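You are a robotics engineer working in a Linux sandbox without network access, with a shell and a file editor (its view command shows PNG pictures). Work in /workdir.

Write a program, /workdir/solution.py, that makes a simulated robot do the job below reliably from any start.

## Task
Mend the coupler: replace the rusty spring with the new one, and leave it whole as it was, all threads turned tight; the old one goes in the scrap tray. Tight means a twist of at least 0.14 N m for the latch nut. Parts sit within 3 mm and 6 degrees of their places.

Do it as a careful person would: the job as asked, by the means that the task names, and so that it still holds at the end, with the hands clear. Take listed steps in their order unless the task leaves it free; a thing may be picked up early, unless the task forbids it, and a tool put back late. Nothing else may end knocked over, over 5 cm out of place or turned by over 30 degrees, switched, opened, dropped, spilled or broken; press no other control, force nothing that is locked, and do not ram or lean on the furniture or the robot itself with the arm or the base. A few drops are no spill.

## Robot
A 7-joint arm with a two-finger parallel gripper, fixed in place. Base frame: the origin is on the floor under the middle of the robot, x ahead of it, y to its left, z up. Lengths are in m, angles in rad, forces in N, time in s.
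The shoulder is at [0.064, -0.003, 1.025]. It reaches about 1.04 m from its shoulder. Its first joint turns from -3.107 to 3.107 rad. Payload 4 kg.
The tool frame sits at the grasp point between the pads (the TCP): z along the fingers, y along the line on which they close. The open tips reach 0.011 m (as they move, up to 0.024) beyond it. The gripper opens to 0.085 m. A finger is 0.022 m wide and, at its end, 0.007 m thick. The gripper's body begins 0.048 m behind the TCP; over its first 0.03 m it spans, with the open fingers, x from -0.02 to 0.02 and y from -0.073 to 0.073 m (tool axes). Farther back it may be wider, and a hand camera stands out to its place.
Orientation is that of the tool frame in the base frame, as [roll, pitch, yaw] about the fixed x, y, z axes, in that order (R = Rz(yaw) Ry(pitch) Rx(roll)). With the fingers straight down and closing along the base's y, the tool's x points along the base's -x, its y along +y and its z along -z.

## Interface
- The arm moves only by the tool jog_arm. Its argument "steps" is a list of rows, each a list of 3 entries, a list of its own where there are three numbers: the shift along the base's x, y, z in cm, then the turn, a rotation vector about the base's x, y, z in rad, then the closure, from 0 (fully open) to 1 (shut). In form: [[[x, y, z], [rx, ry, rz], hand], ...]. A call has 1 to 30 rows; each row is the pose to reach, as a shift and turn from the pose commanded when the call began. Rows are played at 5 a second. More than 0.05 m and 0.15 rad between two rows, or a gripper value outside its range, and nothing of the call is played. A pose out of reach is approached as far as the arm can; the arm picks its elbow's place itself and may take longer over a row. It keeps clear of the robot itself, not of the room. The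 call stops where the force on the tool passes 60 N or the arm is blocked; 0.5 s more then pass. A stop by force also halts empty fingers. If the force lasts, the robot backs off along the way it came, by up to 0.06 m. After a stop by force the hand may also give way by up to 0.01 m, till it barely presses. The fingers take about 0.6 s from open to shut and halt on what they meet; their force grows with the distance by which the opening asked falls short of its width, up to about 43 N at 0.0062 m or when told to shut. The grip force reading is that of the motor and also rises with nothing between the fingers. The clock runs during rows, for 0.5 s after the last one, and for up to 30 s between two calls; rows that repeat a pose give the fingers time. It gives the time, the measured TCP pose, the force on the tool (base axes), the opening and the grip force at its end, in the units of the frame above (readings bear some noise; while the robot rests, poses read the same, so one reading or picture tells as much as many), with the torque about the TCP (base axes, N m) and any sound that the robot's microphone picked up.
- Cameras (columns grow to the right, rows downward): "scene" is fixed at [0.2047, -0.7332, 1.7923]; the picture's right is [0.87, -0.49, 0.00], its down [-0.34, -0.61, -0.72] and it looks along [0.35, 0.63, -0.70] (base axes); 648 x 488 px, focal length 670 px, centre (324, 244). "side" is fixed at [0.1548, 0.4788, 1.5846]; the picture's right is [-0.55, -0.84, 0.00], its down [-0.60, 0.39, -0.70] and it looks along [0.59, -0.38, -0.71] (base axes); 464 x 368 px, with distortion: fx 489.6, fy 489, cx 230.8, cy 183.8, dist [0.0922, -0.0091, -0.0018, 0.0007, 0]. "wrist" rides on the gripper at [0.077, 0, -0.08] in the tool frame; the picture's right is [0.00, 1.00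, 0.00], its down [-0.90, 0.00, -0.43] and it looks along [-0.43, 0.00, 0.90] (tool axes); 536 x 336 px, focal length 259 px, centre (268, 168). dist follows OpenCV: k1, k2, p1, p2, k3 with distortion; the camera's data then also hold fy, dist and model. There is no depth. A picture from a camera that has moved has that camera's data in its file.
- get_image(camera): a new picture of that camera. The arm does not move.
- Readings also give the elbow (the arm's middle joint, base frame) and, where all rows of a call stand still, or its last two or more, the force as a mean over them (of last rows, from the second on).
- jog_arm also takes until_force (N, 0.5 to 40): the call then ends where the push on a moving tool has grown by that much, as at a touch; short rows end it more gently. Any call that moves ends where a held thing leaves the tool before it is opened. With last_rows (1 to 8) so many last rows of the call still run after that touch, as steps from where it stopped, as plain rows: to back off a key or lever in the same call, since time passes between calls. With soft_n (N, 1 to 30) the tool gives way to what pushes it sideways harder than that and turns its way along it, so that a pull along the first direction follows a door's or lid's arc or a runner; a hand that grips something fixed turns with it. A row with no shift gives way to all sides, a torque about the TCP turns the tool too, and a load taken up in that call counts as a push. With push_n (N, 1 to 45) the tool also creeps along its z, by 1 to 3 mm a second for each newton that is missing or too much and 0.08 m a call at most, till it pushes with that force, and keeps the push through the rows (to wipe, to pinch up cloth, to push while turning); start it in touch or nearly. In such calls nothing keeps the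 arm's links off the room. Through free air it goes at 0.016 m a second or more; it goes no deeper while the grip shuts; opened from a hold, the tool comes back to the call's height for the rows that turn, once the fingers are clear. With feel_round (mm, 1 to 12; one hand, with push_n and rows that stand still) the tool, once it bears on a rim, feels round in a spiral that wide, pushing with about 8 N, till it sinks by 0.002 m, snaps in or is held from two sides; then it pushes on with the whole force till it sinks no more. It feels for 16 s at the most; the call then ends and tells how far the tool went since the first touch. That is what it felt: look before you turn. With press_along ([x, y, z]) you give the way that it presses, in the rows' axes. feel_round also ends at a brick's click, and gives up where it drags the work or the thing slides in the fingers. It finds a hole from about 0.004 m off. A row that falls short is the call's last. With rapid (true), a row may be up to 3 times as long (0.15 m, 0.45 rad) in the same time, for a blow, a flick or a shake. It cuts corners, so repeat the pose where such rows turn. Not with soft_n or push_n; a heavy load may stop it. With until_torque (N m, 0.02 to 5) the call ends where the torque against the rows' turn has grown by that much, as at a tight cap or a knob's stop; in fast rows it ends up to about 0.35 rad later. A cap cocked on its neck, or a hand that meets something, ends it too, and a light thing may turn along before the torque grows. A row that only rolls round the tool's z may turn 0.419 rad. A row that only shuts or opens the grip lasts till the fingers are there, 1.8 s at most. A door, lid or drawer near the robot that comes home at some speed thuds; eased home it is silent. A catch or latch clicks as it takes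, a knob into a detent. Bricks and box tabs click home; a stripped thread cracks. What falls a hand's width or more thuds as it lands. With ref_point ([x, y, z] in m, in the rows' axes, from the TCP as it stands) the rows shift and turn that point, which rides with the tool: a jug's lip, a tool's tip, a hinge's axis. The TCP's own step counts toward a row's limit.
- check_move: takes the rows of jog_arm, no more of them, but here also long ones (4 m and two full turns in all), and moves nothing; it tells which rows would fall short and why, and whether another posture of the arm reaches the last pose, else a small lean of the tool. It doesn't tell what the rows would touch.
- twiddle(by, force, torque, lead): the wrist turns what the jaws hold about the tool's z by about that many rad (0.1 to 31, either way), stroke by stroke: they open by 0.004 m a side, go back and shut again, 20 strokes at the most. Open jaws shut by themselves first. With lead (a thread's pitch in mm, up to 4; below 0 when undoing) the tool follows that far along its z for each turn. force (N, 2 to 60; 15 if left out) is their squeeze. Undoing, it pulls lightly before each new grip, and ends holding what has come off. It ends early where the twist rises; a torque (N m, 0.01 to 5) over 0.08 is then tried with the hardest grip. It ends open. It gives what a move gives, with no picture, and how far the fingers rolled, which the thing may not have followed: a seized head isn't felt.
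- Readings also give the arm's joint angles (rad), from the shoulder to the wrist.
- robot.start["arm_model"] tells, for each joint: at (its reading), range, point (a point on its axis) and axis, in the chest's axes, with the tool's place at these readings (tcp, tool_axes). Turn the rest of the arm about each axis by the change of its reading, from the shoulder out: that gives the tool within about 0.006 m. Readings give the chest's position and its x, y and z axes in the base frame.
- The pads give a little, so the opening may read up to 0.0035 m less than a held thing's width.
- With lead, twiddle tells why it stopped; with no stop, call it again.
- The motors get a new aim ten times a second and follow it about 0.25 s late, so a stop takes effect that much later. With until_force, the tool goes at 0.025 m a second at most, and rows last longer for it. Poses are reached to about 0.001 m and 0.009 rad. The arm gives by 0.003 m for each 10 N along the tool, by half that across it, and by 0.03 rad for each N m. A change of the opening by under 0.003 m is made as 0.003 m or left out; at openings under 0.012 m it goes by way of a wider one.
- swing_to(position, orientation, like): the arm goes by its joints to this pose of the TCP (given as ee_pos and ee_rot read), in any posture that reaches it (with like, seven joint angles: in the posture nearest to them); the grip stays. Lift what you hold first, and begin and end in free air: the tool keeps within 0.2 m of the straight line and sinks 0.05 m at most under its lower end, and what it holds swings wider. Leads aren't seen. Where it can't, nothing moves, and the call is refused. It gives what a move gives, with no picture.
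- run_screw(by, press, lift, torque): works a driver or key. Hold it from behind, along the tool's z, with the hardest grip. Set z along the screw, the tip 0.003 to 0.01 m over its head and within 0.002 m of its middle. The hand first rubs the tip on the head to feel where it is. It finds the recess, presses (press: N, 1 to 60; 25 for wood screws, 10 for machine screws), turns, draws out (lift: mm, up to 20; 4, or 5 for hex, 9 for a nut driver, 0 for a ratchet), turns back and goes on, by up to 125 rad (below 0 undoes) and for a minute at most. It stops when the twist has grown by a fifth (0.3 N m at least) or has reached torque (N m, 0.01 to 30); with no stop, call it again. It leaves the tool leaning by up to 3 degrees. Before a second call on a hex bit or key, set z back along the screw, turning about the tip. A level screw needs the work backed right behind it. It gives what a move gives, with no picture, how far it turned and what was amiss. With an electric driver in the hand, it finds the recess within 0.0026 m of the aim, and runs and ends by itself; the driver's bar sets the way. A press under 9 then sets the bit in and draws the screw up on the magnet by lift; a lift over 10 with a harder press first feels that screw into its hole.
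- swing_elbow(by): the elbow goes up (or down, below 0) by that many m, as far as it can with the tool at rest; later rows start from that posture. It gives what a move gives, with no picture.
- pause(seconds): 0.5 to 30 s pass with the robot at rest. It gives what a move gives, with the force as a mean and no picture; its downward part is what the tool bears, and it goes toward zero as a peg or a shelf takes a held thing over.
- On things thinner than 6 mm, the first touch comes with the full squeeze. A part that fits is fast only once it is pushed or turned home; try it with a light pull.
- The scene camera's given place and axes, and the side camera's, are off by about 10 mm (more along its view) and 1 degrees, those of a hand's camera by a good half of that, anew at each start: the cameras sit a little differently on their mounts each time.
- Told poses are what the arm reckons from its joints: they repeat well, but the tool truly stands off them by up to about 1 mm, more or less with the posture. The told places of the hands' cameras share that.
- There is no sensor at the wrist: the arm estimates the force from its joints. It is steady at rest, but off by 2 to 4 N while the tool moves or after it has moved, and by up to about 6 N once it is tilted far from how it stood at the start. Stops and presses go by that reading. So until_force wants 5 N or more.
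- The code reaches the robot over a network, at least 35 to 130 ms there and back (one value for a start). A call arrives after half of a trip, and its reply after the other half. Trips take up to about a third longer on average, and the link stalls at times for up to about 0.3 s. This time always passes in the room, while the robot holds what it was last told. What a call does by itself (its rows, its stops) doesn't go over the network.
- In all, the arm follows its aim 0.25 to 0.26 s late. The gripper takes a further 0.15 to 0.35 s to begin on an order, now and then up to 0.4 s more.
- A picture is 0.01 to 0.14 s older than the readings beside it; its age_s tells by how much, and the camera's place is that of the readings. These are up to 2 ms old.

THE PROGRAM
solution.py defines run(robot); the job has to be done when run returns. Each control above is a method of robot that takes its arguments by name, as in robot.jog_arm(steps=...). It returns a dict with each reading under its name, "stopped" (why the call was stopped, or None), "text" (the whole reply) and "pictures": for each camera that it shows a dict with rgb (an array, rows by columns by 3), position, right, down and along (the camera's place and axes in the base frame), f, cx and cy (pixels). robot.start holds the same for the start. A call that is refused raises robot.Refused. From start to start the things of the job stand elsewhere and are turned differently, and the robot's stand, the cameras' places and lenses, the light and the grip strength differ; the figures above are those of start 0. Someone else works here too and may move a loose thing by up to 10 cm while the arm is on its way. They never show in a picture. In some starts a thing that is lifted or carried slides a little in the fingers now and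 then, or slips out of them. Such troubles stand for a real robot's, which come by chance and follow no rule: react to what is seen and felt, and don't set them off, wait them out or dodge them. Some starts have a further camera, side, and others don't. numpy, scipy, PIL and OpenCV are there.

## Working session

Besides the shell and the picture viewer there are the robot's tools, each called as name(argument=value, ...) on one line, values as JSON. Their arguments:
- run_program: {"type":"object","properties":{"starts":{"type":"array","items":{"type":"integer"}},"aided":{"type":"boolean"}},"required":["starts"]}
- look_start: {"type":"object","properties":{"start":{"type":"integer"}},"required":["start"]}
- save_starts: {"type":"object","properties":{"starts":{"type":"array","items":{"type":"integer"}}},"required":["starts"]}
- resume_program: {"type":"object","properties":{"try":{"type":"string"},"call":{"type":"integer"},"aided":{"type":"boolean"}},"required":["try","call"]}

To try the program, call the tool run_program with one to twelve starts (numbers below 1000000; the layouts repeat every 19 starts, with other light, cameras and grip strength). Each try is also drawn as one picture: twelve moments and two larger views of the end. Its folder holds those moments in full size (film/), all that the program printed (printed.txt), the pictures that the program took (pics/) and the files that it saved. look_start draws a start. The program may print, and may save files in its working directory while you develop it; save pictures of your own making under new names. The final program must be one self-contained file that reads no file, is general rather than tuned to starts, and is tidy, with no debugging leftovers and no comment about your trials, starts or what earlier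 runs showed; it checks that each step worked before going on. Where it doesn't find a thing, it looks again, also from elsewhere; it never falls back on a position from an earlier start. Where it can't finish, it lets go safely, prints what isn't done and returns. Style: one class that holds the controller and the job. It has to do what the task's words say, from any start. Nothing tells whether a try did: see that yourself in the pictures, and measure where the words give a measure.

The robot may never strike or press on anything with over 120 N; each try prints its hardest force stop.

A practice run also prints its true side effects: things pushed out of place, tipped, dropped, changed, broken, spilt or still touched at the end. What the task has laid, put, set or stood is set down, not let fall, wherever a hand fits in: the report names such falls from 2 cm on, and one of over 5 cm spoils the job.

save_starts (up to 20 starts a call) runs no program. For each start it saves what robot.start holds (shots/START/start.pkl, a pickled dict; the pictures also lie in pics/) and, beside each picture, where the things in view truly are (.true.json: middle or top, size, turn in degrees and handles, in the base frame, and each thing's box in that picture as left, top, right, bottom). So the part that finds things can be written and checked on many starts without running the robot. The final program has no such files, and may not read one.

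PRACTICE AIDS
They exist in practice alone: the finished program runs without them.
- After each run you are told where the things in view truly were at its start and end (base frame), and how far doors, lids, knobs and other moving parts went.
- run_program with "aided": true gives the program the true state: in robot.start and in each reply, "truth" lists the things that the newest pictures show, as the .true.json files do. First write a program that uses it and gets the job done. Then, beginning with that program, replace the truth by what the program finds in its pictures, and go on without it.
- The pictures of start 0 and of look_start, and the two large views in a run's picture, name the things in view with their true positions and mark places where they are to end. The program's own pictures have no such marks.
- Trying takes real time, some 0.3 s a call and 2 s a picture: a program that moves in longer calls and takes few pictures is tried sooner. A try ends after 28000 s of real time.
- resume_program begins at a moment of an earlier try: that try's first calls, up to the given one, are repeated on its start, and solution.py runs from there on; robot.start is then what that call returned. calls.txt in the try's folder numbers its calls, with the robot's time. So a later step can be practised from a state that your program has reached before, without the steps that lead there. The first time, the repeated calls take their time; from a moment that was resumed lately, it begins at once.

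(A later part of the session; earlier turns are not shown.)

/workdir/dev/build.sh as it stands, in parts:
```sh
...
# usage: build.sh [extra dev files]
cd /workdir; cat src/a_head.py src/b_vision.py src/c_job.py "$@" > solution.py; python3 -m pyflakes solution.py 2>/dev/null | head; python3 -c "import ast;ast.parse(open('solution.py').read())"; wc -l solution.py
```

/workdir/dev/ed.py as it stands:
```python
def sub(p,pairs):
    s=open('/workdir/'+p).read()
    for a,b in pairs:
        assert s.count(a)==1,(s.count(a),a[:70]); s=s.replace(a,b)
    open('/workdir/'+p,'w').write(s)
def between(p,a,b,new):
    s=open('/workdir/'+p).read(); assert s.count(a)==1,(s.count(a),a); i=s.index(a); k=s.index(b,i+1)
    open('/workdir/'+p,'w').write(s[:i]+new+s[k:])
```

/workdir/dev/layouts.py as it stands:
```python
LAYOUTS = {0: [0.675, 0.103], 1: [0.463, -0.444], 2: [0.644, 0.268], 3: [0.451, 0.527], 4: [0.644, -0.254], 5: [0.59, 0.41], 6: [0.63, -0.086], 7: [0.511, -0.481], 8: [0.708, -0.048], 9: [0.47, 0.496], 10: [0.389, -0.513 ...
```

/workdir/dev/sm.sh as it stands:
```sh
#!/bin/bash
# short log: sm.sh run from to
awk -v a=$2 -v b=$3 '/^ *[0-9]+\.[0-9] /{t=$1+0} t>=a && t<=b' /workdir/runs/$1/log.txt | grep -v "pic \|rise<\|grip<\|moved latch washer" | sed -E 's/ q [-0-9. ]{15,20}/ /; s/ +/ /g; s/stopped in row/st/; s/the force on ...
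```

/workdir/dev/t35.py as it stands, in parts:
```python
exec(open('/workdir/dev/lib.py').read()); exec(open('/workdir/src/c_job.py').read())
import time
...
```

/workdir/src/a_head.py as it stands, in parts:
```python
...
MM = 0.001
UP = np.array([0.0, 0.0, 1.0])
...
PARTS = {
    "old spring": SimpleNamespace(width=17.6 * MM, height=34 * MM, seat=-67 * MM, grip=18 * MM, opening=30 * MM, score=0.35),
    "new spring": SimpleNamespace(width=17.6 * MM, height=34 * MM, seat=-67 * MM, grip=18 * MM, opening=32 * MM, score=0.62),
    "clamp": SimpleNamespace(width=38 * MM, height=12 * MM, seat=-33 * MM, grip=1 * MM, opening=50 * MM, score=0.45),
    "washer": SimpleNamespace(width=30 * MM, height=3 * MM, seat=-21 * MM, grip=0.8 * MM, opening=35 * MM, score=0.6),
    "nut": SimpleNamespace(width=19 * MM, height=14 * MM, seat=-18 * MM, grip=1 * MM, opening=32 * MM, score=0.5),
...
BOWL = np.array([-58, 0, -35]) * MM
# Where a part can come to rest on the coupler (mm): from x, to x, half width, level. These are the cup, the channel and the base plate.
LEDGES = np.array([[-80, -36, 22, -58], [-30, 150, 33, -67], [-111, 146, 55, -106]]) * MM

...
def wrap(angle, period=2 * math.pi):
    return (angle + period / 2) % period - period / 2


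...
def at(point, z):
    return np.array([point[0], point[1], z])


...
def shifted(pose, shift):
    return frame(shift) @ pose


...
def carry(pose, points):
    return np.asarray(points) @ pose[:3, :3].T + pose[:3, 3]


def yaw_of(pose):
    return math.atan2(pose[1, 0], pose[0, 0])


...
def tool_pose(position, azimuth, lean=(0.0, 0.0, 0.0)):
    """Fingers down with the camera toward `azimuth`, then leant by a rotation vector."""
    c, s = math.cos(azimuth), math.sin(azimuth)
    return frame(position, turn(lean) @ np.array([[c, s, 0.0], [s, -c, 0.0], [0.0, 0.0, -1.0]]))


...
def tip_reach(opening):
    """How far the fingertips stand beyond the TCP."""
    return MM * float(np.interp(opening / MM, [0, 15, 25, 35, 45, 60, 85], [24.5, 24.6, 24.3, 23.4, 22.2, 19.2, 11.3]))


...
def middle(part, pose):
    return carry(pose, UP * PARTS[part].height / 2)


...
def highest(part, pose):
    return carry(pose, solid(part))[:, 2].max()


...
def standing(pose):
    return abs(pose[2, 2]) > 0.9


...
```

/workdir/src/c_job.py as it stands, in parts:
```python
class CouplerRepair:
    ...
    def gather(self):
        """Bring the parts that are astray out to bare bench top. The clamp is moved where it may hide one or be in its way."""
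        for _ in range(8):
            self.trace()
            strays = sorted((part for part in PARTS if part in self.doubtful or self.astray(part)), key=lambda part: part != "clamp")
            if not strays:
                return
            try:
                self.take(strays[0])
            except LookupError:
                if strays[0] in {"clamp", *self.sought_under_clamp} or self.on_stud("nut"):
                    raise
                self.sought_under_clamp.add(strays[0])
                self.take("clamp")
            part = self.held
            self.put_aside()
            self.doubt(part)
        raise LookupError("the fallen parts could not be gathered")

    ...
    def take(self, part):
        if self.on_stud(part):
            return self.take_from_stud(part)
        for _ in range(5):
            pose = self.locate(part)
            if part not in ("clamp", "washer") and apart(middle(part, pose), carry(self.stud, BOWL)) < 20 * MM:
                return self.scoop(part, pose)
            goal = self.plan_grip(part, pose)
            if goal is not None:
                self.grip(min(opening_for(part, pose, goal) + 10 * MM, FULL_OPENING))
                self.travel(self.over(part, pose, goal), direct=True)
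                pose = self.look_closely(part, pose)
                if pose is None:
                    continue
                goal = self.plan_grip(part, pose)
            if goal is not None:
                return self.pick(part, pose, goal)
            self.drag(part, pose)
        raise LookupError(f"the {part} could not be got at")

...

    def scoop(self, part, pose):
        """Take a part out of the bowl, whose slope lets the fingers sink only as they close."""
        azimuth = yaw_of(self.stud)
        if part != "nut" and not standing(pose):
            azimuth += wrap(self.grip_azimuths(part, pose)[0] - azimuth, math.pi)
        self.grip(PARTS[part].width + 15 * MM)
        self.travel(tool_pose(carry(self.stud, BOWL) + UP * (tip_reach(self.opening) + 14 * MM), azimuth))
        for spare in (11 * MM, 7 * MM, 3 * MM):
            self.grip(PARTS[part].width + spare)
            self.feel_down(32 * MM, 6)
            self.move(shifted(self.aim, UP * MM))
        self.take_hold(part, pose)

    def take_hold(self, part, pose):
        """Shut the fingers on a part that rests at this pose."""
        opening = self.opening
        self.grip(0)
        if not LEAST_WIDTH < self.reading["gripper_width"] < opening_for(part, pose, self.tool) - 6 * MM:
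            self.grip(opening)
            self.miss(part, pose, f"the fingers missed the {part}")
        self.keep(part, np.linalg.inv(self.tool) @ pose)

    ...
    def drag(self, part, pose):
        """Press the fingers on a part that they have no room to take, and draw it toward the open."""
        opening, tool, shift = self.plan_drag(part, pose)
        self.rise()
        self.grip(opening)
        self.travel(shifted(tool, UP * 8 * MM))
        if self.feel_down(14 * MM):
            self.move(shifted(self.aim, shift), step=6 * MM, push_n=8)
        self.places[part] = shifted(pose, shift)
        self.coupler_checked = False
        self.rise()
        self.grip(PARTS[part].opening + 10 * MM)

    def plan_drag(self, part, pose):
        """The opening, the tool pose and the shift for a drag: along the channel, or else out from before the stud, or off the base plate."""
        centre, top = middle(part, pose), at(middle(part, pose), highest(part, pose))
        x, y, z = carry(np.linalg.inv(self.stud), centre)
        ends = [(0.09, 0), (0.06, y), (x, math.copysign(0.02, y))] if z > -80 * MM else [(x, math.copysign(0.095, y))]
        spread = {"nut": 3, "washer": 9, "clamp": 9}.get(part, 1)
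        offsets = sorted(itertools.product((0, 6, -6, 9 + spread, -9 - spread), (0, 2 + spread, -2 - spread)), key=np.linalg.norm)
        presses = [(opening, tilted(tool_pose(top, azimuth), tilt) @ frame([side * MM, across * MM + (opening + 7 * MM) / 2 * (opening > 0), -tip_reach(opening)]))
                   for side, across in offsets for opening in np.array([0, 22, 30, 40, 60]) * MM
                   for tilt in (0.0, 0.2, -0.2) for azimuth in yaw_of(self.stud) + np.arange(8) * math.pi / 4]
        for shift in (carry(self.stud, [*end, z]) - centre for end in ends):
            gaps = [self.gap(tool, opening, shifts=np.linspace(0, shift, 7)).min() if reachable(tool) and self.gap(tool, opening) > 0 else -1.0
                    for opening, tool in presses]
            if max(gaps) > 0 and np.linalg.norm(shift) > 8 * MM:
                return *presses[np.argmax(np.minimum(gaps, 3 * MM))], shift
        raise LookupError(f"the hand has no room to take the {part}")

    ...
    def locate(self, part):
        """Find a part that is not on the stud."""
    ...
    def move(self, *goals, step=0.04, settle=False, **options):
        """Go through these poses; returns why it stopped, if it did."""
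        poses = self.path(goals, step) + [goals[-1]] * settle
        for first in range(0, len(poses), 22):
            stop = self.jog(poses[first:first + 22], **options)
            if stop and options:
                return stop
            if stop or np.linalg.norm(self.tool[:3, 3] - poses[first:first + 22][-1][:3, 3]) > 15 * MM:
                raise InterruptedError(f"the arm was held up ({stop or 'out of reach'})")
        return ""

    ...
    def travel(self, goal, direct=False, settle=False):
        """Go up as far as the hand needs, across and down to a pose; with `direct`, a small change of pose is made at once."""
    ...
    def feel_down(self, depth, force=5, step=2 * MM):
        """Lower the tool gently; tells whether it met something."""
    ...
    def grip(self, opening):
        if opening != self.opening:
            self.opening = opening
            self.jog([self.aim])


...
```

```bash
cd /workdir && head -8 runs/028_start35/log.txt | cut -c1-150; for s in 37 38; do grep -n -B4 -A2 "held up" runs/028_start$s/log.txt | grep -v pic | cut -c1-190; done
```

```text
   0.0 __init__ [ 359.4  112.1 1148.4] az -180 lean 0 F [0.2, 0.0, 0.1] w 85.1/0.0N q 1.4 0.2 1.6 2.5  
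== find_coupler
   1.3 rise<unwind [ 359.2  112.1 1159.8] az -180 lean 0 F [-1.2, -0.1, 0.3] w 85.1/0.1N q 1.4 0.2 1.7 2.5  
   9.3 unwind<find_coupler [ 359.7  112.1 1159.8] az 21 lean 0 F [-0.1, -0.8, -0.7] w 85.1/0.1N q 0.4 -0.0 1.6 0.0  
  12.1 overview<find_coupler [ 626.4   32.2 1089.7] az 3 lean 25 F [-0.4, -1.7, 0.4] w 85.1/0.0N q 0.6 -0.3 1.0 0.2  
      pic 000_overview
  14.3 overview<find_coupler [ 503.7   22.3 1090.3] az 3 lean 25 F [-1.3, -2.0, 0.1] w 85.1/0.1N q 0.5 -0.0 0.9 0.0  
      pic 001_overview
101- 318.6 drag<take [694.7 258.4 831.4] az 106 lean 0 F [-0.3, 0.8, 1.2] w 60.5/0.1N q -0.2 0.2 1.4 1.4  
102- 320.7 feel_down<drag [694.9 258.5 822.9] az 106 lean 0 F [0.4, -0.4, 2.5] w 60.5/0.5N q -0.2 0.2 1.3 1.4  stopped in row 7: the force on the tool changed by
103-      moved latch nut [0.659, 0.242, 0.797] -> [0.662, 0.26, 0.801] -11.0 90
104- 324.6 drag<take [693.2 352.8 808.2] az 106 lean 0 F [0.3, -6.8, 8.9] w 61.6/2.6N q -0.2 0.2 1.6 1.3  
105:!! the arm was held up (out of reach)
106- 326.1 grip<let_go [693.4 352.7 807.8] az 106 lean 0 F [0.8, 0.6, 0.4] w 74.5/0.1N q -0.2 0.2 1.6 1.3  
107- 327.6 rise<let_go [692.3 356.4 891. ] az 106 lean 6 F [0.4, -0.1, 0.7] w 74.5/0.1N q -0.2 0.2 1.5 1.3  
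--
119- 341.2 drag<take [694.9 273.8 836.4] az 106 lean 0 F [0.8, -0.5, -0.2] w 60.5/0.1N q -0.2 0.2 1.4 1.4  
120- 343.1 feel_down<drag [694.7 273.9 830.2] az 106 lean 0 F [1.0, 0.2, 0.6] w 60.5/0.3N q -0.2 0.2 1.4 1.4  stopped in row 7: the force on the tool changed by
121-      moved latch nut [0.662, 0.26, 0.801] -> [0.664, 0.271, 0.797] -46.0 0
122- 346.4 drag<take [688.5 351.7 808.6] az 106 lean 0 F [1.6, -5.6, 7.7] w 61.3/1.8N q -0.2 0.2 1.6 1.3  
123:!! the arm was held up (out of reach)
124- 348.0 grip<let_go [688.9 351.7 808.2] az 106 lean 1 F [0.8, 0.5, 0.5] w 73.7/0.0N q -0.2 0.2 1.6 1.3  
125- 349.2 rise<let_go [687.1 354.7 890.9] az 106 lean 5 F [1.7, 0.2, -0.2] w 73.7/0.0N q -0.2 0.2 1.5 1.3  
--
136- 367.1 drag<take [640.3 268.5 833.7] az -74 lean 12 F [1.4, -0.4, 3.0] w 40.5/0.2N q 0.5 -0.2 1.3 -1.7  
137- 369.0 feel_down<drag [640.4 269.1 827.8] az -74 lean 12 F [1.1, -0.3, 3.4] w 40.5/0.2N q 0.5 -0.2 1.3 -1.7  stopped in row 7: the force on the tool changed by
138-      moved latch nut [0.664, 0.271, 0.797] -> [0.665, 0.289, 0.8] 18.0 90
139- 372.0 drag<take [637.  331.5 813.4] az -75 lean 12 F [2.5, -5.3, 9.3] w 41.6/1.6N q 0.5 -0.2 1.3 -1.8  
140:!! the arm was held up (out of reach)
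141- 374.0 grip<let_go [636.9 332.1 814.1] az -75 lean 12 F [1.4, -1.2, 0.9] w 53.7/0.1N q 0.5 -0.2 1.3 -1.8  
142- 375.2 rise<let_go [633.8 333.8 889.5] az -75 lean 12 F [0.9, -0.9, 0.3] w 53.7/0.1N q 0.5 -0.2 1.5 -1.8  
--
248- 503.0 drag<take [669.7 237.1 850.1] az -74 lean 12 F [0.3, -0.3, 0.9] w 60.5/0.1N q 0.3 -0.1 1.3 -1.7  
249- 504.9 feel_down<drag [671.1 237.6 844.5] az -74 lean 12 F [-0.1, -0.6, 2.7] w 60.5/0.2N q 0.3 -0.1 1.3 -1.7  stopped in row 7: the force on the tool changed by
250-      moved new spring [0.704, 0.244, 0.807] -> [0.697, 0.259, 0.799] 20.0 90
251- 509.2 drag<take [628.2 325.3 810.3] az -75 lean 12 F [1.9, -4.8, 7.2] w 60.8/0.6N q 0.3 -0.1 1.3 -1.8  
252:!! the arm was held up (out of reach)
253- 510.9 grip<let_go [628.6 325.3 810.3] az -75 lean 12 F [1.4, -1.5, 0.8] w 73.2/0.0N q 0.3 -0.1 1.3 -1.8  
254- 512.1 rise<let_go [625.1 326.8 891.3] az -74 lean 12 F [1.4, -0.3, 0.8] w 73.2/0.1N q 0.3 -0.1 1.5 -1.8  
--
268- 533.5 drag<take [663.9 253.6 833.5] az -74 lean 12 F [1.7, -1.1, 1.3] w 60.5/0.0N q 0.3 -0.1 1.3 -1.7  
269- 535.6 feel_down<drag [665.  253.6 827.7] az -74 lean 11 F [0.6, -0.6, 1.6] w 60.5/0.4N q 0.3 -0.1 1.3 -1.7  stopped in row 7: the force on the tool changed by
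270-      moved new spring [0.697, 0.259, 0.799] -> [0.688, 0.282, 0.807] -45.0 180
271- 539.4 drag<take [627.7 328.2 809.9] az -75 lean 12 F [3.1, -6.0, 8.5] w 61.3/1.4N q 0.3 -0.1 1.3 -1.8  
272:!! the arm was held up (out of reach)
273- 541.0 grip<let_go [628.  328.1 810.1] az -75 lean 12 F [1.8, -1.1, 0.7] w 73.2/0.1N q 0.3 -0.1 1.3 -1.8  
274- 542.2 rise<let_go [624.7 329.8 891.3] az -74 lean 11 F [0.6, -0.5, -0.9] w 73.2/0.0N q 0.3 -0.1 1.5 -1.8  
139- 380.3 drag<take [722.4  85.5 836.4] az 77 lean 12 F [-0.5, -1.0, 1.3] w 39.6/0.0N q -0.3 0.1 1.2 1.2  
140- 382.6 feel_down<drag [722.6  85.5 831.2] az 77 lean 12 F [0.5, 0.4, 1.3] w 39.9/0.6N q -0.3 0.1 1.1 1.2  stopped in row 8: the force on the tool changed by
141-      moved new spring [0.7, 0.096, 0.799] -> [0.689, 0.088, 0.799] -4.0 90
142- 385.8 drag<take [682.5  29.5 813.8] az 77 lean 12 F [0.1, 1.5, 5.0] w 39.9/0.1N q -0.3 0.1 1.0 1.3  
143:!! the arm was held up (out of reach)
144- 387.4 grip<let_go [682.8  29.6 813.7] az 77 lean 12 F [0.0, -0.4, 0.9] w 52.1/0.2N q -0.3 0.1 1.0 1.3  
145- 388.6 rise<let_go [681.5  27.9 893.5] az 77 lean 11 F [0.5, -0.8, 0.4] w 52.1/0.0N q -0.4 0.1 1.2 1.3  
--
160- 413.2 drag<take [711.6  83.  837.3] az 77 lean 0 F [-1.0, -1.4, 0.9] w 39.9/0.0N q -0.2 0.2 1.3 1.1  
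161- 415.4 feel_down<drag [711.8  83.1 829. ] az 77 lean 0 F [-0.9, -0.9, 3.1] w 39.9/0.3N q -0.2 0.2 1.2 1.1  stopped in row 8: the force on the tool changed by
162-      moved new spring [0.689, 0.088, 0.799] -> [0.688, 0.077, 0.799] -3.0 90
163- 418.2 drag<take [681.2  28.6 813.3] az 77 lean 0 F [-0.4, -0.1, 0.4] w 39.9/0.1N q -0.2 0.2 1.1 1.2  
164:!! the arm was held up (out of reach)
165- 419.4 grip<let_go [681.   28.9 812.3] az 77 lean 0 F [-0.4, -0.1, 0.9] w 52.1/0.1N q -0.2 0.2 1.1 1.2  
166- 420.6 rise<let_go [681.3  28.6 896.9] az 77 lean 0 F [-1.3, -0.3, -0.3] w 52.1/0.1N q -0.2 0.2 1.3 1.2  
```

```bash
cd /workdir && W=175 dev/sm.sh 028_start35 35 200 | grep -v "look_at\|seek<\|overview<"
```

```text
 39.0 take<drop [ 604.8 -180.4 816. ] az 70 lean 0 F [-0.4, -1.7, -0.1] w 38.9/0.0N 
 close new spring [-0.2 -1.6 0.4]
 plan az 0 tilt 0.00 side 0 room 50.8
 41.3 pick<take [ 605.2 -182. 816.3] az 71 lean 0 F [-0.7, -2.3, 0.7] w 28.8/0.0N 
 43.1 pick<take [ 604.7 -181.6 786.9] az 71 lean 0 F [-0.9, 0.0, 0.4] w 28.8/0.1N 
!! INJECT new spring -62 5 0
 46.6 drop<<lambda> [644.7 -30.4 914.4] az 70 lean 0 F [-0.4, -1.5, -1.2] w 17.9/24.5N IN [ 1.5 -0.1 26.4] 0
 47.4 drop<<lambda> [644.6 -30.2 902.2] az 70 lean 0 F [-0.4, -1.4, -0.3] w 17.9/23.5N IN [ 1.3 0. 26.2] 0
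 49.8 drop<<lambda> [644.3 -30.1 902.3] az 70 lean 0 F [-1.7, -0.8, -0.3] w 0.0/18.9N IN [ 1.9 -0.8 85.3] 0
!! the new spring slipped out of the fingers
== gather
 sight new spring 0.91 [-60.7 5.5 -41. ] up1 0.91 [-61.1 5.3 -41. ] up1 0.89 [-60.9 5. -41. ] up1 true (([-60. , 6.3, -40.4]), 0)
 settle new spring [-60.7 5.5 -58. ] yaw 19.5
 sight new spring 0.97 [-61.2 5.5 -41. ] up1 0.96 [-61. 5.3 -41. ] up1 0.61 [-47.4 7. -4. ] up1 true (([-60. , 6.3, -40.4]), 0)
 settle new spring [-61.2 5.5 -58. ] yaw 19.5
 60.0 scoop<take [650.1 -28.4 859. ] az 70 lean 0 F [-2.2, -0.9, 0.2] w 32.5/0.1N 
 64.7 feel_down<scoop [650.6 -28.4 840.7] az 70 lean 0 F [-0.6, 0.7, 1.6] w 28.3/0.0N st 14: the force on the tool changed b
 65.4 scoop<take [650.8 -28.2 841.6] az 70 lean 0 F [1.3, -0.5, -1.6] w 28.3/0.1N 
 68.4 feel_down<scoop [650.8 -29.1 836. ] az 70 lean 0 F [-1.2, -3.5, 0.0] w 24.1/0.1N st 5: F
 69.3 scoop<take [650.7 -28.1 838.6] az 70 lean 0 F [-0.5, -0.6, -0.8] w 24.4/0.1N 
 73.2 feel_down<scoop [650.7 -28.5 825.1] az 70 lean 0 F [-0.2, -0.5, -0.2] w 20.4/0.0N st 11: the force on the tool changed b
 74.0 scoop<take [650.7 -28.5 825.9] az 70 lean 0 F [0.1, -1.5, 1.2] w 20.4/0.1N 
 78.5 set_down<put_aside [558.5 81.3 806.5] az 70 lean 0 F [0.8, -2.3, -1.1] w 17.9/24.6N IN [-1.7 -1. 8.5] 0
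 80.2 set_down<put_aside [558.4 81.2 781.1] az 70 lean 0 F [-1.7, -0.6, 0.2] w 17.9/24.3N IN [-2.6 -0.6 9.1] 0
 82.5 feel_down<set_down [559.1 81.1 766. ] az 70 lean 0 F [-1.7, -1.6, 0.2] w 17.9/23.9N st 8: F IN [-2.4 -0.3 9. ] 0
 sight new spring 0.96 [ 12.5 122.8 -100. ] up1 0.57 [-69.8 3.7 -49.2] up0 0.35 [-34.6 20.2 -49.2] up0 true (([ 12.1, 123.1, -100.4]), 0)
 settle new spring [ 12.5 122.8 -117. ] yaw 19.5
== drop
 sight new spring 0.92 [ 12.6 122.9 -100. ] up1 0.57 [-69.6 3. -49.2] up0 0.56 [-68.6 3.2 -49.2] up0 true (([ 12.1, 123.1, -100.4]), 0)
 settle new spring [ 12.6 122.9 -117. ] yaw 19.5
 plan az 0 tilt 0.00 side 0 room 22.8
 92.2 take<drop [558.1 79.5 811.1] az 70 lean 0 F [-0.9, -1.9, -1.6] w 38.9/0.0N 
 close new spring [ 0.1 -0.1 0.4]
 plan az 0 tilt 0.00 side 0 room 23.1
 95.0 pick<take [557.9 79.1 812.1] az 70 lean 0 F [-1.0, -1.4, 0.9] w 28.8/0.0N 
 96.7 pick<take [557.5 79.2 782.4] az 70 lean 0 F [-0.8, 0.4, 0.3] w 28.8/0.1N 
!! INJECT new spring -70 -10 1
 101.1 drop<<lambda> [656.1 -42.9 913.4] az 128 lean 0 F [-1.3, 0.5, -0.6] w 17.9/24.2N IN [ 0.8 0.5 25.4] 0
 101.9 drop<<lambda> [655.8 -42.6 902.3] az 128 lean 0 F [0.1, -2.0, 1.3] w 17.9/23.8N IN [ 1. -0.3 25.3] 0
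 104.5 drop<<lambda> [655.8 -42.7 902.4] az 128 lean 0 F [0.0, -2.2, 1.5] w 0.0/19.2N IN [ 1.2 -0.3 85.4] 0
!! the new spring slipped out of the fingers
== gather
 sight new spring 0.83 [-71.4 -9.4 -41. ] up1 0.82 [-71. -8.5 -41. ] up1 0.33 [-25.4 24.7 -4. ] up1 true (([-69.5, -8.8, -40.4]), 0)
 settle new spring [-71.4 -9.4 -58. ] yaw 19.5
 sight new spring 0.80 [-71. -9.7 -41. ] up1 0.78 [-71.2 -8.8 -41. ] up1 0.50 [-179. 131.1 -100. ] up1 true (([-69.5, -8.8, -40.4]), 0)
 settle new spring [-71. -9.7 -58. ] yaw 19.5
 113.7 scoop<take [650.3 -28.1 860.6] az 71 lean 0 F [0.5, -2.4, -1.3] w 32.8/0.1N 
 116.3 feel_down<scoop [651.4 -28.1 858.4] az 71 lean 1 F [-1.2, -1.5, -2.2] w 28.8/0.2N st 5: F
 117.0 scoop<take [650.8 -28.1 858.5] az 71 lean 0 F [1.2, -1.2, -0.9] w 28.8/0.1N 
 119.6 feel_down<scoop [651.3 -28. 858.8] az 70 lean 0 F [0.4, -0.3, 0.1] w 24.9/0.2N st 4: F
 120.4 scoop<take [651.3 -28.1 859.5] az 70 lean 0 F [0.7, -1.9, -1.0] w 24.9/0.1N 
 123.0 feel_down<scoop [650.9 -28. 858.9] az 71 lean 0 F [-0.3, 0.8, -0.9] w 20.7/0.1N st 4: F
 123.8 scoop<take [650.8 -28. 859.8] az 71 lean 0 F [0.0, -0.4, 0.3] w 20.7/0.0N 
!! the fingers missed the new spring
 sight new spring 0.79 [-70.9 -9. -41. ] up1 0.79 [-71.2 -9.2 -41. ] up1 0.41 [-63.8 -7.1 -41. ] up1 true (([-69.5, -8.8, -40.4]), 0)
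 settle new spring [-70.9 -9. -58. ] yaw 19.5
 sight new spring 0.82 [-71.3 -8.8 -41. ] up1 0.81 [-71. -9.6 -41. ] up1 0.45 [-64.1 -7.5 -41. ] up1 true (([-69.5, -8.8, -40.4]), 0)
 settle new spring [-71.3 -8.8 -58. ] yaw 19.5
 137.5 scoop<take [650.4 -28.1 860.3] az 70 lean 0 F [0.1, -0.4, -1.3] w 32.8/0.0N 
 140.2 feel_down<scoop [651.5 -28.2 858.3] az 70 lean 0 F [-0.9, -1.4, 1.5] w 28.8/0.1N st 5: F
 141.0 scoop<take [650.5 -28.1 859.6] az 70 lean 0 F [-1.1, -3.5, -0.4] w 28.8/0.0N 
 143.4 feel_down<scoop [651.1 -28.1 858.6] az 70 lean 0 F [-0.9, -0.5, -1.3] w 24.9/0.0N st 3: F
 144.2 scoop<take [650.3 -27.8 860.3] az 70 lean 0 F [0.8, 1.3, -0.9] w 24.9/0.0N 
 146.8 feel_down<scoop [650.8 -28.2 858.8] az 70 lean 0 F [-1.1, -1.5, -0.3] w 20.7/0.0N st 5: F
 147.6 scoop<take [650.6 -28.4 859.4] az 70 lean 0 F [-1.0, -2.1, -1.7] w 20.7/0.0N 
!! the fingers missed the new spring
 sight new spring 0.80 [-71.4 -8.5 -41. ] up1 0.77 [-71.4 -9.5 -41. ] up1 0.76 [-71. -9.5 -41. ] up1 true (([-69.5, -8.8, -40.4]), 0)
 settle new spring [-71.4 -8.5 -58. ] yaw 19.5
 sight new spring 0.84 [-71. -8.5 -41. ] up1 0.84 [-70.8 -9.3 -41. ] up1 0.42 [-64.6 -7.2 -41. ] up1 true (([-69.5, -8.8, -40.4]), 0)
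 settle new spring [-71. -8.5 -58. ] yaw 19.5
 161.2 scoop<take [651.8 -28.3 861.2] az 70 lean 0 F [-0.5, -1.7, -0.8] w 32.8/0.1N 
 164.6 feel_down<scoop [651. -28.3 858.5] az 70 lean 0 F [-1.9, -1.4, 0.3] w 28.8/0.1N st 5: F
 165.4 scoop<take [650.2 -27.8 859.5] az 70 lean 0 F [-1.8, -1.2, -2.4] w 28.8/0.0N 
 168.1 feel_down<scoop [651. -28.3 858.9] az 70 lean 0 F [0.0, 0.3, 0.0] w 25.2/0.2N st 5: F
 168.9 scoop<take [650.1 -28.1 858.8] az 70 lean 0 F [0.0, -1.2, -1.2] w 24.9/0.2N 
 171.4 feel_down<scoop [651.5 -28.3 859.1] az 70 lean 0 F [-2.6, 0.7, 0.5] w 20.7/0.1N st 5: F
 172.2 scoop<take [650.6 -28.4 859.4] az 70 lean 0 F [-1.2, -1.7, -1.4] w 20.7/0.0N 
!! the fingers missed the new spring
 sight new spring 0.59 [-180.4 132.2 -100. ] up1 0.36 [-25.9 25.3 -4. ] up1 0.27 [-46.5 -7. -12.2] up0 true (([-70.8, -8.2, -40.4]), 0)
 sight new spring 0.58 [-38.1 -7.6 -4. ] up1 0.48 [-17.5 -2.7 -12.2] up0 0.44 [-93.2 -48.8 -97.2] up0 true (([-70.8, -8.2, -40.4]), 0)
 sight new spring 0.33 [ 11.4 195.3 -108.2] up0 0.26 [-56.6 17.2 -49.2] up0 0.22 [-27.4 26. -12.2] up0 true (([-70.8, -8.2, -40.4]), 0)
 sight new spring 0.41 [-240.3 130.1 -108.2] up0 0.29 [-438. 116. -108.2] up0 0.18 [-135.4 145.6 -108.2] up0 true (([-70.8, -8.2, -40.4]), 0)
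 sight new spring 0.48 [-296.5 160.1 -108.2] up0 0.33 [-37.6 26.5 -49.2] up0 0.23 [ 5.6 22.5 -58.2] up0 true (([-70.8, -8.2, -40.4]), 0)
 sight new spring 0.51 [-61.4 23.8 -49.2] up0 0.39 [139.9 39.5 -97.2] up0 0.39 [ 39.8 38.5 -97.2] up0 true (([-70.8, -8.2, -40.4]), 0)
 sight new spring 0.51 [ -99.6 -51.1 -108.2] up0 0.48 [ 143.3 -19.8 -100. ] up1 0.29 [ 20.2 -39.4 -58.2] up0 true (([-70.8, -8.2, -40.4]), 0)
 sight new spring 0.48 [ 40.9 -39.2 -97.2] up0 0.37 [-32.9 -23.2 -58.2] up0 0.34 [120.2 -33.2 -58.2] up0 true (([-70.8, -8.2, -40.4]), 0)
```

```bash
cd /workdir && W=150 dev/sm.sh 028_start36 255 620 | grep -v "look_at\|seek<\|overview<\|scoop<take" | awk '/sight/{n++; if(n>14) next} {print}' | head -70
```

```text
 259.3 set_down<put_aside [535.9 212.6 803.7] az 78 lean 0 F [0.7, -1.7, 0.4] w 18.7/38.4N IN [-0.6 0.2 9.7] 0
 261.1 set_down<put_aside [535.8 212.5 777.5] az 78 lean 0 F [0.8, -0.5, 1.5] w 18.7/38.5N IN [-0.5 0.3 9.5] 0
 263.3 feel_down<set_down [535.3 212.3 764.3] az 78 lean 0 F [0.5, -0.9, 1.1] w 18.7/38.6N st 7: F IN [-1.4 -0. 10.3] 0
 moved latch nut [0.535, 0.211, 0.754] -> [0.538, 0.213, 0.747] 48.0 0
== drop
 sight nut 0.97 [ 57.3 120.8 -110. ] up1 0.37 [ 15.5 10.6 -57.5] up0 0.37 [125.9 38. -99. ] up-1 true (([ 56.2, 120.1, -109.3]), 0)
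 settle nut [ 57.3 120.8 -117. ] yaw 57.2
 plan az 0 tilt 0.00 side 0 room 15.4
 272.6 take<drop [537.7 214. 790.4] az 78 lean 0 F [0.3, -0.9, -0.3] w 40.7/0.0N 
 close nut [-0.4 0.5 -0.7]
 plan az 0 tilt 0.00 side 0 room 15.2
 275.1 pick<take [538.3 213.6 791.7] az 78 lean 0 F [0.1, -0.6, 0.4] w 31.0/0.0N 
 276.9 pick<take [537.9 213.7 764.7] az 78 lean 0 F [0.4, -0.6, 1.7] w 31.0/0.1N 
!! INJECT nut -62 5 0
 280.8 drop<<lambda> [625.9 72.9 895.9] az 78 lean 0 F [-0.7, 0.7, -0.7] w 18.7/39.0N IN [-0.9 0.3 17.9] 0
 281.7 drop<<lambda> [625.4 73.6 881.6] az 78 lean 0 F [0.2, -1.3, 1.0] w 18.7/38.8N IN [-0.7 -0.3 17.6] 0
 284.3 drop<<lambda> [625.4 72.7 881.1] az 78 lean 0 F [0.4, -0.7, 1.2] w 0.0/30.1N IN [-0.8 -0.3 74.1] 0
!! the nut slipped out of the fingers
== gather
 sight nut 1.04 [-62.9 5.5 -51. ] up1 0.44 [-23.8 -8.5 -11.5] up0 0.39 [-23.4 6.7 -11.5] up0 true (([-63.2, 5.3, -49.3]), 0)
 settle nut [-62.9 5.5 -58. ] yaw 57.2
 sight nut 1.00 [-62.6 5.6 -51. ] up1 0.97 [-62.7 5.6 -51. ] up1 0.39 [-24.1 -8.4 -11.5] up0 true (([-63.2, 5.3, -49.3]), 0)
 settle nut [-62.6 5.6 -58. ] yaw 57.2
 300.6 feel_down<scoop [631. 75.5 839.4] az 78 lean 0 F [-0.1, -1.2, 3.6] w 29.9/0.0N st 13: the force on the tool changed b
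 304.5 feel_down<scoop [631.6 75.4 836.9] az 78 lean 0 F [1.4, -1.4, 2.0] w 25.6/0.1N st 5: F
 308.4 feel_down<scoop [632.1 75.9 837.9] az 78 lean 0 F [0.5, -0.7, 0.6] w 22.0/0.2N st 4: F
!! the fingers missed the nut
 sight nut 1.00 [-63.1 4.8 -51. ] up1 0.98 [-63.1 4.7 -51. ] up1 0.46 [-23.9 -9. -11.5] up0 true (([-63. , 4.4, -49.3]), 0)
 settle nut [-63.1 4.8 -58. ] yaw 57.2
 sight nut 1.02 [-62.5 4.4 -51. ] up1 0.99 [-62.5 4.4 -51. ] up1 0.45 [-23.7 -9.2 -11.5] up0 true (([-63. , 4.4, -49.3]), 0)
 settle nut [-62.5 4.4 -58. ] yaw 57.2
 331.6 feel_down<scoop [631.3 76.2 839.7] az 78 lean 0 F [-0.2, -0.6, 1.5] w 29.9/0.1N st 13: the force on the tool changed b
 335.3 feel_down<scoop [631.3 75.4 837.9] az 78 lean 0 F [0.2, -0.9, 0.7] w 25.6/0.1N st 4: F
 338.9 feel_down<scoop [631.6 75.9 837.8] az 78 lean 0 F [0.9, -1.0, 0.9] w 22.0/0.5N st 4: F
!! the fingers missed the nut
 sight nut 1.00 [-63.3 4.3 -51. ] up1 0.99 [-63.3 4.3 -51. ] up1 0.42 [-24.1 -8.9 -11.5] up0 true (([-63. , 4.4, -49.3]), 0)
 settle nut [-63.3 4.3 -58. ] yaw 57.2
 sight nut 0.96 [-62.9 4. -51. ] up1 0.44 [-23.7 -9.2 -11.5] up0 0.39 [-23.6 6.4 -11.5] up0 true (([-63. , 4.4, -49.3]), 0)
 settle nut [-62.9 4. -58. ] yaw 57.2
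 361.3 feel_down<scoop [630.9 75.9 839.7] az 78 lean 0 F [0.2, -0.3, 2.5] w 29.9/0.1N st 13: the force on the tool changed b
 365.4 feel_down<scoop [631.4 75.7 837.6] az 78 lean 0 F [0.5, -1.1, 1.3] w 25.6/0.1N st 5: F
 369.1 feel_down<scoop [631.9 76.3 837.8] az 78 lean 0 F [0.4, -0.7, 0.4] w 22.0/0.7N st 4: F
!! the fingers missed the nut
 sight nut 0.42 [-23.4 -9. -11.5] up0 0.37 [-23. -9.4 -11.5] up0 0.33 [-22.4 6.6 -11.5] up0 true (([-63. , 4.4, -49.3]), 0)
 sight nut 0.33 [-40.7 34. -57.5] up0 0.32 [ -6.4 25.5 -11.5] up0 0.31 [ 6.1 -19.5 -57.5] up0 true (([-63. , 4.4, -49.3]), 0)
 sight nut 0.39 [-251.2 12.9 -106. ] up-1 0.33 [-22.4 6. -11.5] up0 0.30 [-23.4 -10. -11.5] up0 true (([-63. , 4.4, -49.3]), 0)
 sight nut 0.25 [-105.4 40.5 -96.5] up0 0.24 [-101.9 -41.6 -96.5] up0 0.19 [-190.1 89.8 -103.5] up0 true (([-63. , 4.4, -49.3]), 0)
 sight nut 0.39 [-252.6 3.5 -106. ] up-1 0.33 [-40.9 16.9 -48.5] up0 0.29 [ 2.5 18.8 -57.5] up0 true (([-63. , 4.4, -49.3]), 0)
 sight nut 0.36 [ 209.8 115.8 -110. ] up-1 0.34 [145.1 -10.5 -60. ] up-1 0.31 [-83.6 43.4 -99. ] up-1 true (([-63. , 4.4, -49.3]), 0)
 sight nut 0.42 [ 205.5 122. -106. ] up-1 0.34 [ 268. -12.2 -110. ] up-1 0.30 [143.8 -14.4 -57.5] up0 true (([-63. , 4.4, -49.3]), 0)
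 524.1 pick<take_from_stud [643.7 132.8 894.8] az 78 lean 0 F [1.2, -1.7, 0.1] w 50.0/0.0N 
 526.7 pick<take_from_stud [643.4 132.7 846.8] az 78 lean 0 F [0.3, -0.4, 1.6] w 50.0/0.0N 
 530.4 lift_off<take_from_stud [644. 132.1 879.9] az 78 lean 0 F [0.0, -1.3, -3.1] w 38.2/38.4N IN [-10.3 0.2 16.9] 0
 531.7 lift_off<take_from_stud [643.9 133. 897.2] az 78 lean 0 F [0.1, -1.6, -3.5] w 38.2/38.6N IN [-10.2 0.2 17.2] 0
 534.8 set_down<put_aside [551.8 292.4 803.1] az 78 lean 0 F [-0.1, -1.3, -0.7] w 38.2/39.0N IN [-10.6 0.4 17.1] 0
 536.6 set_down<put_aside [552.2 292.5 777.1] az 78 lean 0 F [0.6, -1.3, -0.8] w 38.2/38.9N IN [-10.8 0.1 17.1] 0
 538.8 feel_down<set_down [551.5 293.4 763.2] az 78 lean 0 F [-0.7, -1.1, 0.9] w 38.2/38.6N st 8: F IN [-10.7 -0.3 17.2] 0
 542.5 seek_clamp<seek_clamp [547.3 273.7 896.4] az 78 lean 0 F [0.2, -0.8, -0.4] w 50.4/0.0N 
 clamp err [-0.1 0.7 -0.7] tilt 0/0 yaw 78/78
 settle clamp [ 136.3 123.2 -117. ] yaw 0.1
```

```bash
cd /workdir && W=150 dev/sm.sh 028_start38 490 590 | grep -v "look_at\|seek<\|overview<\|scoop<take" | head -50
```

```text
 sight new spring 0.84 [ 194.2 -83.2 -108.2] up0 0.82 [ 193.4 -83.2 -108.2] up0 0.65 [ 28.8 -32.5 -97.2] up0 true (([ 194.7, -81. , -107. ]), 90)
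 settle new spring [ 193.3 -66.2 -108.2] yaw 3.0
== drop
 sight new spring 0.96 [ 195.2 -82.3 -108.2] up0 0.94 [ 195.1 -82.3 -108.2] up0 0.58 [ 28.4 -32.2 -97.2] up0 true (([ 194.7, -81. , -107. ]), 90)
 settle new spring [ 194.3 -65.3 -108.2] yaw 3.0
 plan az -87 tilt -0.42 side 3 room 29.0
 502.3 take<drop [549.5 -49.7 794.5] az 170 lean 24 F [0.6, 0.3, 0.2] w 39.6/0.0N 
 close new spring [ 3.8 -0.8 -1.2]
 plan az -87 tilt -0.42 side 3 room 25.9
 504.0 pick<take [555. -49.5 795. ] az 170 lean 24 F [0.8, 0.6, 1.1] w 29.7/0.0N 
 505.8 pick<take [555.3 -50. 766.4] az 170 lean 24 F [-0.3, -0.7, 0.0] w 29.7/0.1N 
!! INJECT new spring -60 12 0
 512.5 drop<<lambda> [703.9 177.4 903.7] az -103 lean 0 F [-0.6, -1.6, 2.0] w 17.5/35.8N IN [ 7.7 0.2 15.7] 113
 513.3 drop<<lambda> [703.9 177.5 901.5] az -103 lean 0 F [0.0, -0.9, 2.6] w 17.5/35.6N IN [ 6.8 0.4 15.5] 113
 515.9 drop<<lambda> [704.4 176.9 901.4] az -103 lean 0 F [-0.6, -1.1, 1.7] w 0.0/28.8N IN [-6.2 8.9 92.4] 90
!! the new spring slipped out of the fingers
== gather
 sight new spring 0.96 [-66.6 1.2 -49.2] up0 0.37 [-64.9 -10.8 -49.2] up0 0.30 [-133.1 8.8 -108.2] up0 true (([-66. , 3.4, -47. ]), 90)
 sight new spring 0.99 [-65.2 2.6 -49.2] up0 0.26 [-59.3 -10.3 -49.2] up0 0.24 [-37.4 26.5 -49.2] up0 true (([-66. , 3.4, -47. ]), 90)
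 settle new spring [-60.2 18.8 -49.2] yaw -17.0
 sight new spring 1.00 [-65.2 3. -49.2] up0 0.99 [-65.2 2.3 -49.2] up0 0.43 [-58.9 -5.6 -41. ] up1 true (([-66. , 3.4, -47. ]), 90)
 settle new spring [-60.2 19.3 -49.2] yaw -17.0
 531.9 feel_down<scoop [692.1 178. 839.2] az -30 lean 0 F [-0.7, -2.3, 2.9] w 28.7/0.1N st 14: the force on the tool changed b
 535.4 feel_down<scoop [692.1 178.1 839.4] az -30 lean 0 F [-0.2, -2.3, 2.4] w 24.8/0.5N st 5: F
 539.0 feel_down<scoop [693.5 179. 837.8] az -30 lean 1 F [0.5, -0.6, 2.4] w 20.8/0.3N st 6: F
 moved new spring [0.695, 0.183, 0.809] -> [0.692, 0.179, 0.809] -120.0 90
!! the fingers missed the new spring
 sight new spring 0.91 [-57. -1.1 -49.2] up0 0.88 [-56.3 -1.1 -49.2] up0 0.87 [-56.3 -0.4 -49.2] up0 true (([-55.9, -0.4, -47. ]), 90)
 settle new spring [-52. 15.1 -49.2] yaw -17.0
 sight new spring 0.86 [-56.9 -1.7 -49.2] up0 0.84 [-56.9 -1.7 -49.2] up0 0.21 [-97.6 40.9 -97.2] up0 true (([-55.9, -0.4, -47. ]), 90)
 settle new spring [-51.9 14.6 -49.2] yaw -17.0
 563.1 feel_down<scoop [692. 178.1 839. ] az -30 lean 0 F [-0.2, 0.6, 2.0] w 28.7/0.2N st 14: the force on the tool changed b
 568.0 feel_down<scoop [693.3 179.4 823.4] az -30 lean 0 F [2.2, -0.2, 2.6] w 24.8/0.1N st 12: the force on the tool changed b
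 571.6 feel_down<scoop [692.1 178.4 823.4] az -30 lean 0 F [-0.1, -0.4, 2.5] w 20.5/0.0N st 4: F
 580.4 set_down<put_aside [570.2 231.6 805.9] az -103 lean 0 F [0.8, -1.0, 0.9] w 18.2/35.9N IN [-0.3 0.3 16.9] 90
 582.2 set_down<put_aside [570.2 231.3 779.1] az -103 lean 0 F [-0.4, -0.8, 0.4] w 18.2/36.2N IN [-0.6 0.3 16.1] 90
 584.5 feel_down<set_down [570.5 231.7 764.9] az -103 lean 0 F [-1.3, -2.6, 1.7] w 17.5/36.1N st 8: F IN [-0.4 -0.4 15.9] 90
 sight new spring 0.90 [ -82.7 -129.5 -108.2] up0 0.89 [ -82.7 -131.3 -108.2] up0 0.40 [-218.7 135.4 -100. ] up1 true (([ -83.4, -130. , -107. ]), 90)
 settle new spring [ -65.7 -128.6 -108.2] yaw -87.0
```

```bash
cd /workdir && python3 - <<'E'
exec(open('/workdir/dev/ed.py').read())
between('src/c_job.py','    def scoop(self, part, pose):','    def take_hold(','''    def scoop(self, part, pose):
        """Take a part out of the bowl, in which the fingers have room only near the middle and when nearly shut."""
        bowl = carry(self.stud, BOWL)
        offset = at(middle(part, pose) - bowl, 0)
        way = self.stud[:3, 0]
        if highest(part, pose) < bowl[2] + 8 * MM and np.linalg.norm(offset) > 3 * MM:
            way = offset = offset * 3 * MM / np.linalg.norm(offset)
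        if part != "nut" and not standing(pose):
            way = pose[:3, 2]
        azimuth = yaw_of(self.stud) + wrap(math.atan2(way[1], way[0]) - yaw_of(self.stud), math.pi)
        self.grip(PARTS[part].width + 10 * MM)
        self.travel(tool_pose(bowl + offset + UP * (tip_reach(self.opening) + 15 * MM), azimuth))
        for spare in (10 * MM, 6.5 * MM, 3 * MM):
            self.grip(PARTS[part].width + spare)
            self.feel_down(40 * MM, 6, 3 * MM)
            self.move(shifted(self.aim, UP * MM))
        self.take_hold(part, pose)

''')
sub('src/c_job.py',[
("""        for _ in range(5):
            pose = self.locate(part)""","""        for _ in range(8):
            pose = self.locate(part)"""),
("""            if stop and options:
                return stop
            if stop or np.linalg.norm(self.tool[:3, 3] - poses[first:first + 22][-1][:3, 3]) > 15 * MM:
""","""            if stop and options:
                return stop
            if stop or (np.linalg.norm(self.tool[:3, 3] - poses[first:first + 22][-1][:3, 3]) > 15 * MM and "push_n" not in options):
"""),
("""        opening, tool, shift = self.plan_drag(part, pose)
""","""        opening, tool, shift = self.plan_drag(part, pose)
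        if part in ("nut", "old spring", "new spring"):
            shift *= min(1.0, 50 * MM / np.linalg.norm(shift))
"""),
("""            self.move(shifted(self.aim, shift), step=6 * MM, push_n=8)
        self.places[part] = shifted(pose, shift)
""","""            self.move(shifted(self.aim, shift), step=6 * MM, push_n=8)
        self.aim = self.tool
        self.places[part] = shifted(pose, shift)
"""),
])
sub('src/a_head.py',[("[[-80, -36, 22, -58],","[[-80, -36, 22, -56.5],")])
E
W=170 dev/sm.sh 028_start37 290 420 | grep -v "look_at\|seek<\|overview<\|scoop<take\|let_go" | grep "plan\|true\|INJ\|drag\|==" | cut -c1-150 | head -50
```

```text
 plan az 0 tilt 0.00 side 0 room 16.5
!! INJECT nut -18 21 0
== gather
 sight nut 0.85 [ -4.4 23.7 -60. ] up-1 0.79 [ -4.4 23.8 -60. ] up-1 0.72 [ -4.5 23.6 -60. ] up-1 true (([ -5.1, 24. , -59.6]), 180)
 sight nut 0.92 [ -4.7 23.9 -60. ] up-1 0.89 [ -4.8 24. -60. ] up-1 0.65 [ -2.7 24.8 -60. ] up-1 true (([ -5.1, 24. , -59.6]), 180)
 sight nut 0.92 [ -4.9 24.2 -60. ] up-1 0.90 [ -4.9 24.3 -60. ] up-1 0.65 [ -2.8 25.1 -60. ] up-1 true (([ -5.1, 24. , -59.6]), 180)
 plan False
 318.6 drag<take [694.7 258.4 831.4] az 106 lean 0 F [-0.3, 0.8, 1.2] w 60.5/0.1N 
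 320.7 feel_down<drag [694.9 258.5 822.9] az 106 lean 0 F [0.4, -0.4, 2.5] w 60.5/0.5N st 7: F
 324.6 drag<take [693.2 352.8 808.2] az 106 lean 0 F [0.3, -6.8, 8.9] w 61.6/2.6N 
 sight nut 0.62 [ 10.5 15.5 -57.5] up0 0.58 [ 11.9 17.7 -57.5] up0 0.55 [-54.6 -8.2 -48.5] up0 true (([ 11.4, 16.2, -55.6]), 90)
 sight nut 0.55 [ 10.2 15.1 -57.5] up0 0.49 [-57.8 -8.8 -48.5] up0 0.49 [-57.8 -8. -48.5] up0 true (([ 11.4, 16.2, -55.6]), 90)
 plan False
 341.2 drag<take [694.9 273.8 836.4] az 106 lean 0 F [0.8, -0.5, -0.2] w 60.5/0.1N 
 343.1 feel_down<drag [694.7 273.9 830.2] az 106 lean 0 F [1.0, 0.2, 0.6] w 60.5/0.3N st 7: F
 346.4 drag<take [688.5 351.7 808.6] az 106 lean 0 F [1.6, -5.6, 7.7] w 61.3/1.8N 
 sight nut 0.86 [ 21.6 11.5 -60. ] up1 0.75 [ 21.5 11.5 -60. ] up1 0.50 [-54.2 -11.1 -51. ] up-1 true (([ 21.4, 11.3, -59.6]), 0)
 plan False
 365.5 drag<take [641.9 267.4 896.6] az -59 lean 10 F [1.5, -0.9, -0.2] w 40.5/0.1N 
 367.1 drag<take [640.3 268.5 833.7] az -74 lean 12 F [1.4, -0.4, 3.0] w 40.5/0.2N 
 369.0 feel_down<drag [640.4 269.1 827.8] az -74 lean 12 F [1.1, -0.3, 3.4] w 40.5/0.2N st 7: F
 372.0 drag<take [637. 331.5 813.4] az -75 lean 12 F [2.5, -5.3, 9.3] w 41.6/1.6N 
 sight nut 0.75 [ 39.3 5.3 -57.5] up0 0.72 [ 39.3 5.9 -57.5] up0 0.72 [ 39.3 5.3 -57.5] up0 true (([ 38.5, 5.5, -56.6]), 90)
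 sight nut 0.59 [ 38.6 5.5 -57.5] up0 0.57 [ 38.6 5.5 -57.5] up0 0.47 [-63. -8.1 -48.5] up0 true (([ 38.5, 5.5, -56.6]), 90)
 plan False
 398.7 drag<take [665.2 289.3 841.6] az 106 lean 0 F [1.4, 0.8, 0.0] w 0.0/23.2N 
 400.7 feel_down<drag [665.1 289.1 833.2] az 106 lean 0 F [1.7, 1.2, 1.0] w 0.0/22.6N st 8: F
 403.1 drag<take [658.6 338.1 833. ] az 106 lean 0 F [1.5, -5.0, 8.6] w 0.0/18.0N 
 sight nut 0.63 [ 85.2 -0.7 -57.5] up0 0.61 [ 85.2 -0.7 -57.5] up0 0.36 [-77.7 -17.2 -48.5] up0 true (([ 85.6, -0.6, -56.6]), 90)
 plan az 90 tilt 0.00 side 0 room 14.1
 plan az -90 tilt 0.00 side 0 room 12.2
```

```bash
cd /workdir && python3 - <<'E'
exec(open('/workdir/dev/ed.py').read())
sub('src/c_job.py',[
("""        if part in ("nut", "old spring", "new spring"):
            shift *= min(1.0, 50 * MM / np.linalg.norm(shift))
""",""),
("ends = [(0.09, 0), (0.06, y), (x, math.copysign(0.02, y))] if","ends = [(min(x + 0.06, 0.09), 0.5 * y * (x < 0.03)), (min(x + 0.06, 0.09), y), (x, math.copysign(0.02, y))] if"),
])
E
python3 dev/t35.py | cut -c1-120
cat > dev/plan.py <<'E'
UNTIL = 560
S, N = 'new spring', 'nut'
PLAN = {16: ([], [(S, -70, -10, 1), (S, -48, 9, 0), (S, -72, 0, 0), (S, -60, 20, 0), (S, -78, -8, 0), (S, -60, -21, 0), (S, -80, 8, 0), (S, -52, -20, 0)]),
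        17: (['remove_nut'], [(N, -62, 5, 0), (N, -68, -8, 1), (N, -57, 12, 0), (N, -76, 0, 0), (N, -60, -19, 0)]),
        18: (['remove_nut'], [(N, -56, -11, 0.5), (N, -66, 17, 0), (N, -50, 3, 1), (N, -74, -12, 0), (N, -44, 8, 0)]),
        0: (['remove_nut', 'remove_clamp'], [(N, -22, 19, 0), (S, -19, -22, 0), (N, -14, -19, 1)])}
E
dev/build.sh dev/wrap.py dev/layouts.py dev/plan.py dev/e7.py
```

```text
1 nut (-21, 13) side nogrip drag w60 az 0 tilt 0.0[ -9.  -15.5 -48. ][60.  -6.5  0. ] gap 2.8 3s
1 nut (-16, 0) 0 nogrip NONE 6s
1 nut (-22, 22) 0 nogrip drag w60 az 0 tilt 0.0[-10.  -16.5 -53. ][ 60. -11.   0.] gap 1.1 3s
1 nut (-10, 20) 0 nogrip drag w60 az 0 tilt 0.0[-10.  -13.5 -53. ][ 60. -10.   0.] gap 1.8 3s
1 nut (0, 21) side nogrip drag w60 az 0 tilt 0.0[ 12.  -17.5 -48. ][ 60.  -10.5   0. ] gap 3.7 4s
1 nut (15, 5) 0 nogrip drag w0 az 0 tilt 0.0[ 27.   5. -53.][60.  -2.5  0. ] gap 4.1 4s
1 new spring (-10, 22) along nogrip drag w60 az 0 tilt 0.0[ -4.  -14.5 -49.4][ 60. -11.   0.] gap 3.7 4s
1 new spring (-17, 5) side nogrip NONE 7s
1 new spring (-22, 22) 0 nogrip drag w60 az 0 tilt -0.2[-22.  -11.5 -33. ][ 60. -11.   0.] gap 3.1 11s
1 washer (-19, 17) 0 nogrip drag w60 az 0 tilt 0.2[ -1.36 -16.5  -60.42][60.  -8.5  0. ] gap 0.7 3s
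1 washer (22, 17) 0 nogrip drag w30 az 180 tilt 0.2[ 22.   35.5 -64. ][60.  -8.5  0. ] gap 4.0 4s
0 nut (-21, 13) side nogrip drag w60 az 0 tilt 0.0[ -9.  -15.5 -48. ][60.  -6.5  0. ] gap 2.8 3s
0 nut (-16, 0) 0 nogrip NONE 5s
0 nut (-22, 22) 0 nogrip drag w60 az 0 tilt 0.0[-10.  -16.5 -53. ][ 60. -11.   0.] gap 1.1 3s
0 nut (-10, 20) 0 nogrip drag w60 az 0 tilt 0.0[ -4.  -18.5 -53. ][ 60. -10.   0.] gap 3.2 3s
0 nut (0, 21) side nogrip drag w60 az 0 tilt 0.0[ -0.  -17.5 -48. ][ 60.  -10.5   0. ] gap 4.7 3s
0 nut (15, 5) 0 nogrip drag w60 az 0 tilt -0.2[ 20.88 -28.5  -54.19][60.  -2.5  0. ] gap 5.2 3s
0 new spring (-10, 22) along nogrip drag w60 az 0 tilt 0.0[ -4.  -14.5 -49.4][ 60. -11.   0.] gap 3.8 3s
0 new spring (-17, 5) side nogrip NONE 5s
0 new spring (-22, 22) 0 nogrip drag w60 az 0 tilt -0.2[-22.  -11.5 -33. ][ 60. -11.   0.] gap 3.1 9s
0 washer (-19, 17) 0 nogrip drag w60 az 0 tilt 0.2[ -1.36 -16.5  -60.42][60.  -8.5  0. ] gap 0.7 3s
0 washer (22, 17) 0 nogrip drag w30 az 180 tilt 0.2[ 22.   35.5 -64. ][60.  -8.5  0. ] gap 4.0 3s
1892 solution.py
```

```bash
cd /workdir && python3 - <<'E'
exec(open('/workdir/dev/ed.py').read())
sub('src/c_job.py',[
("        ends = [(min(x + 0.06, 0.09), 0.5 * y * (x < 0.03)), (min(x + 0.06, 0.09), y), (x, math.copysign(0.02, y))] if","        ahead = min(x + 0.06, 0.09)\n        ends = [(ahead, y * (x < 0.01)), (ahead, y), (x, math.copysign(0.02, y))] if"),
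])
E
dev/build.sh dev/wrap.py dev/layouts.py dev/plan.py dev/e7.py
```

```text
1893 solution.py
```

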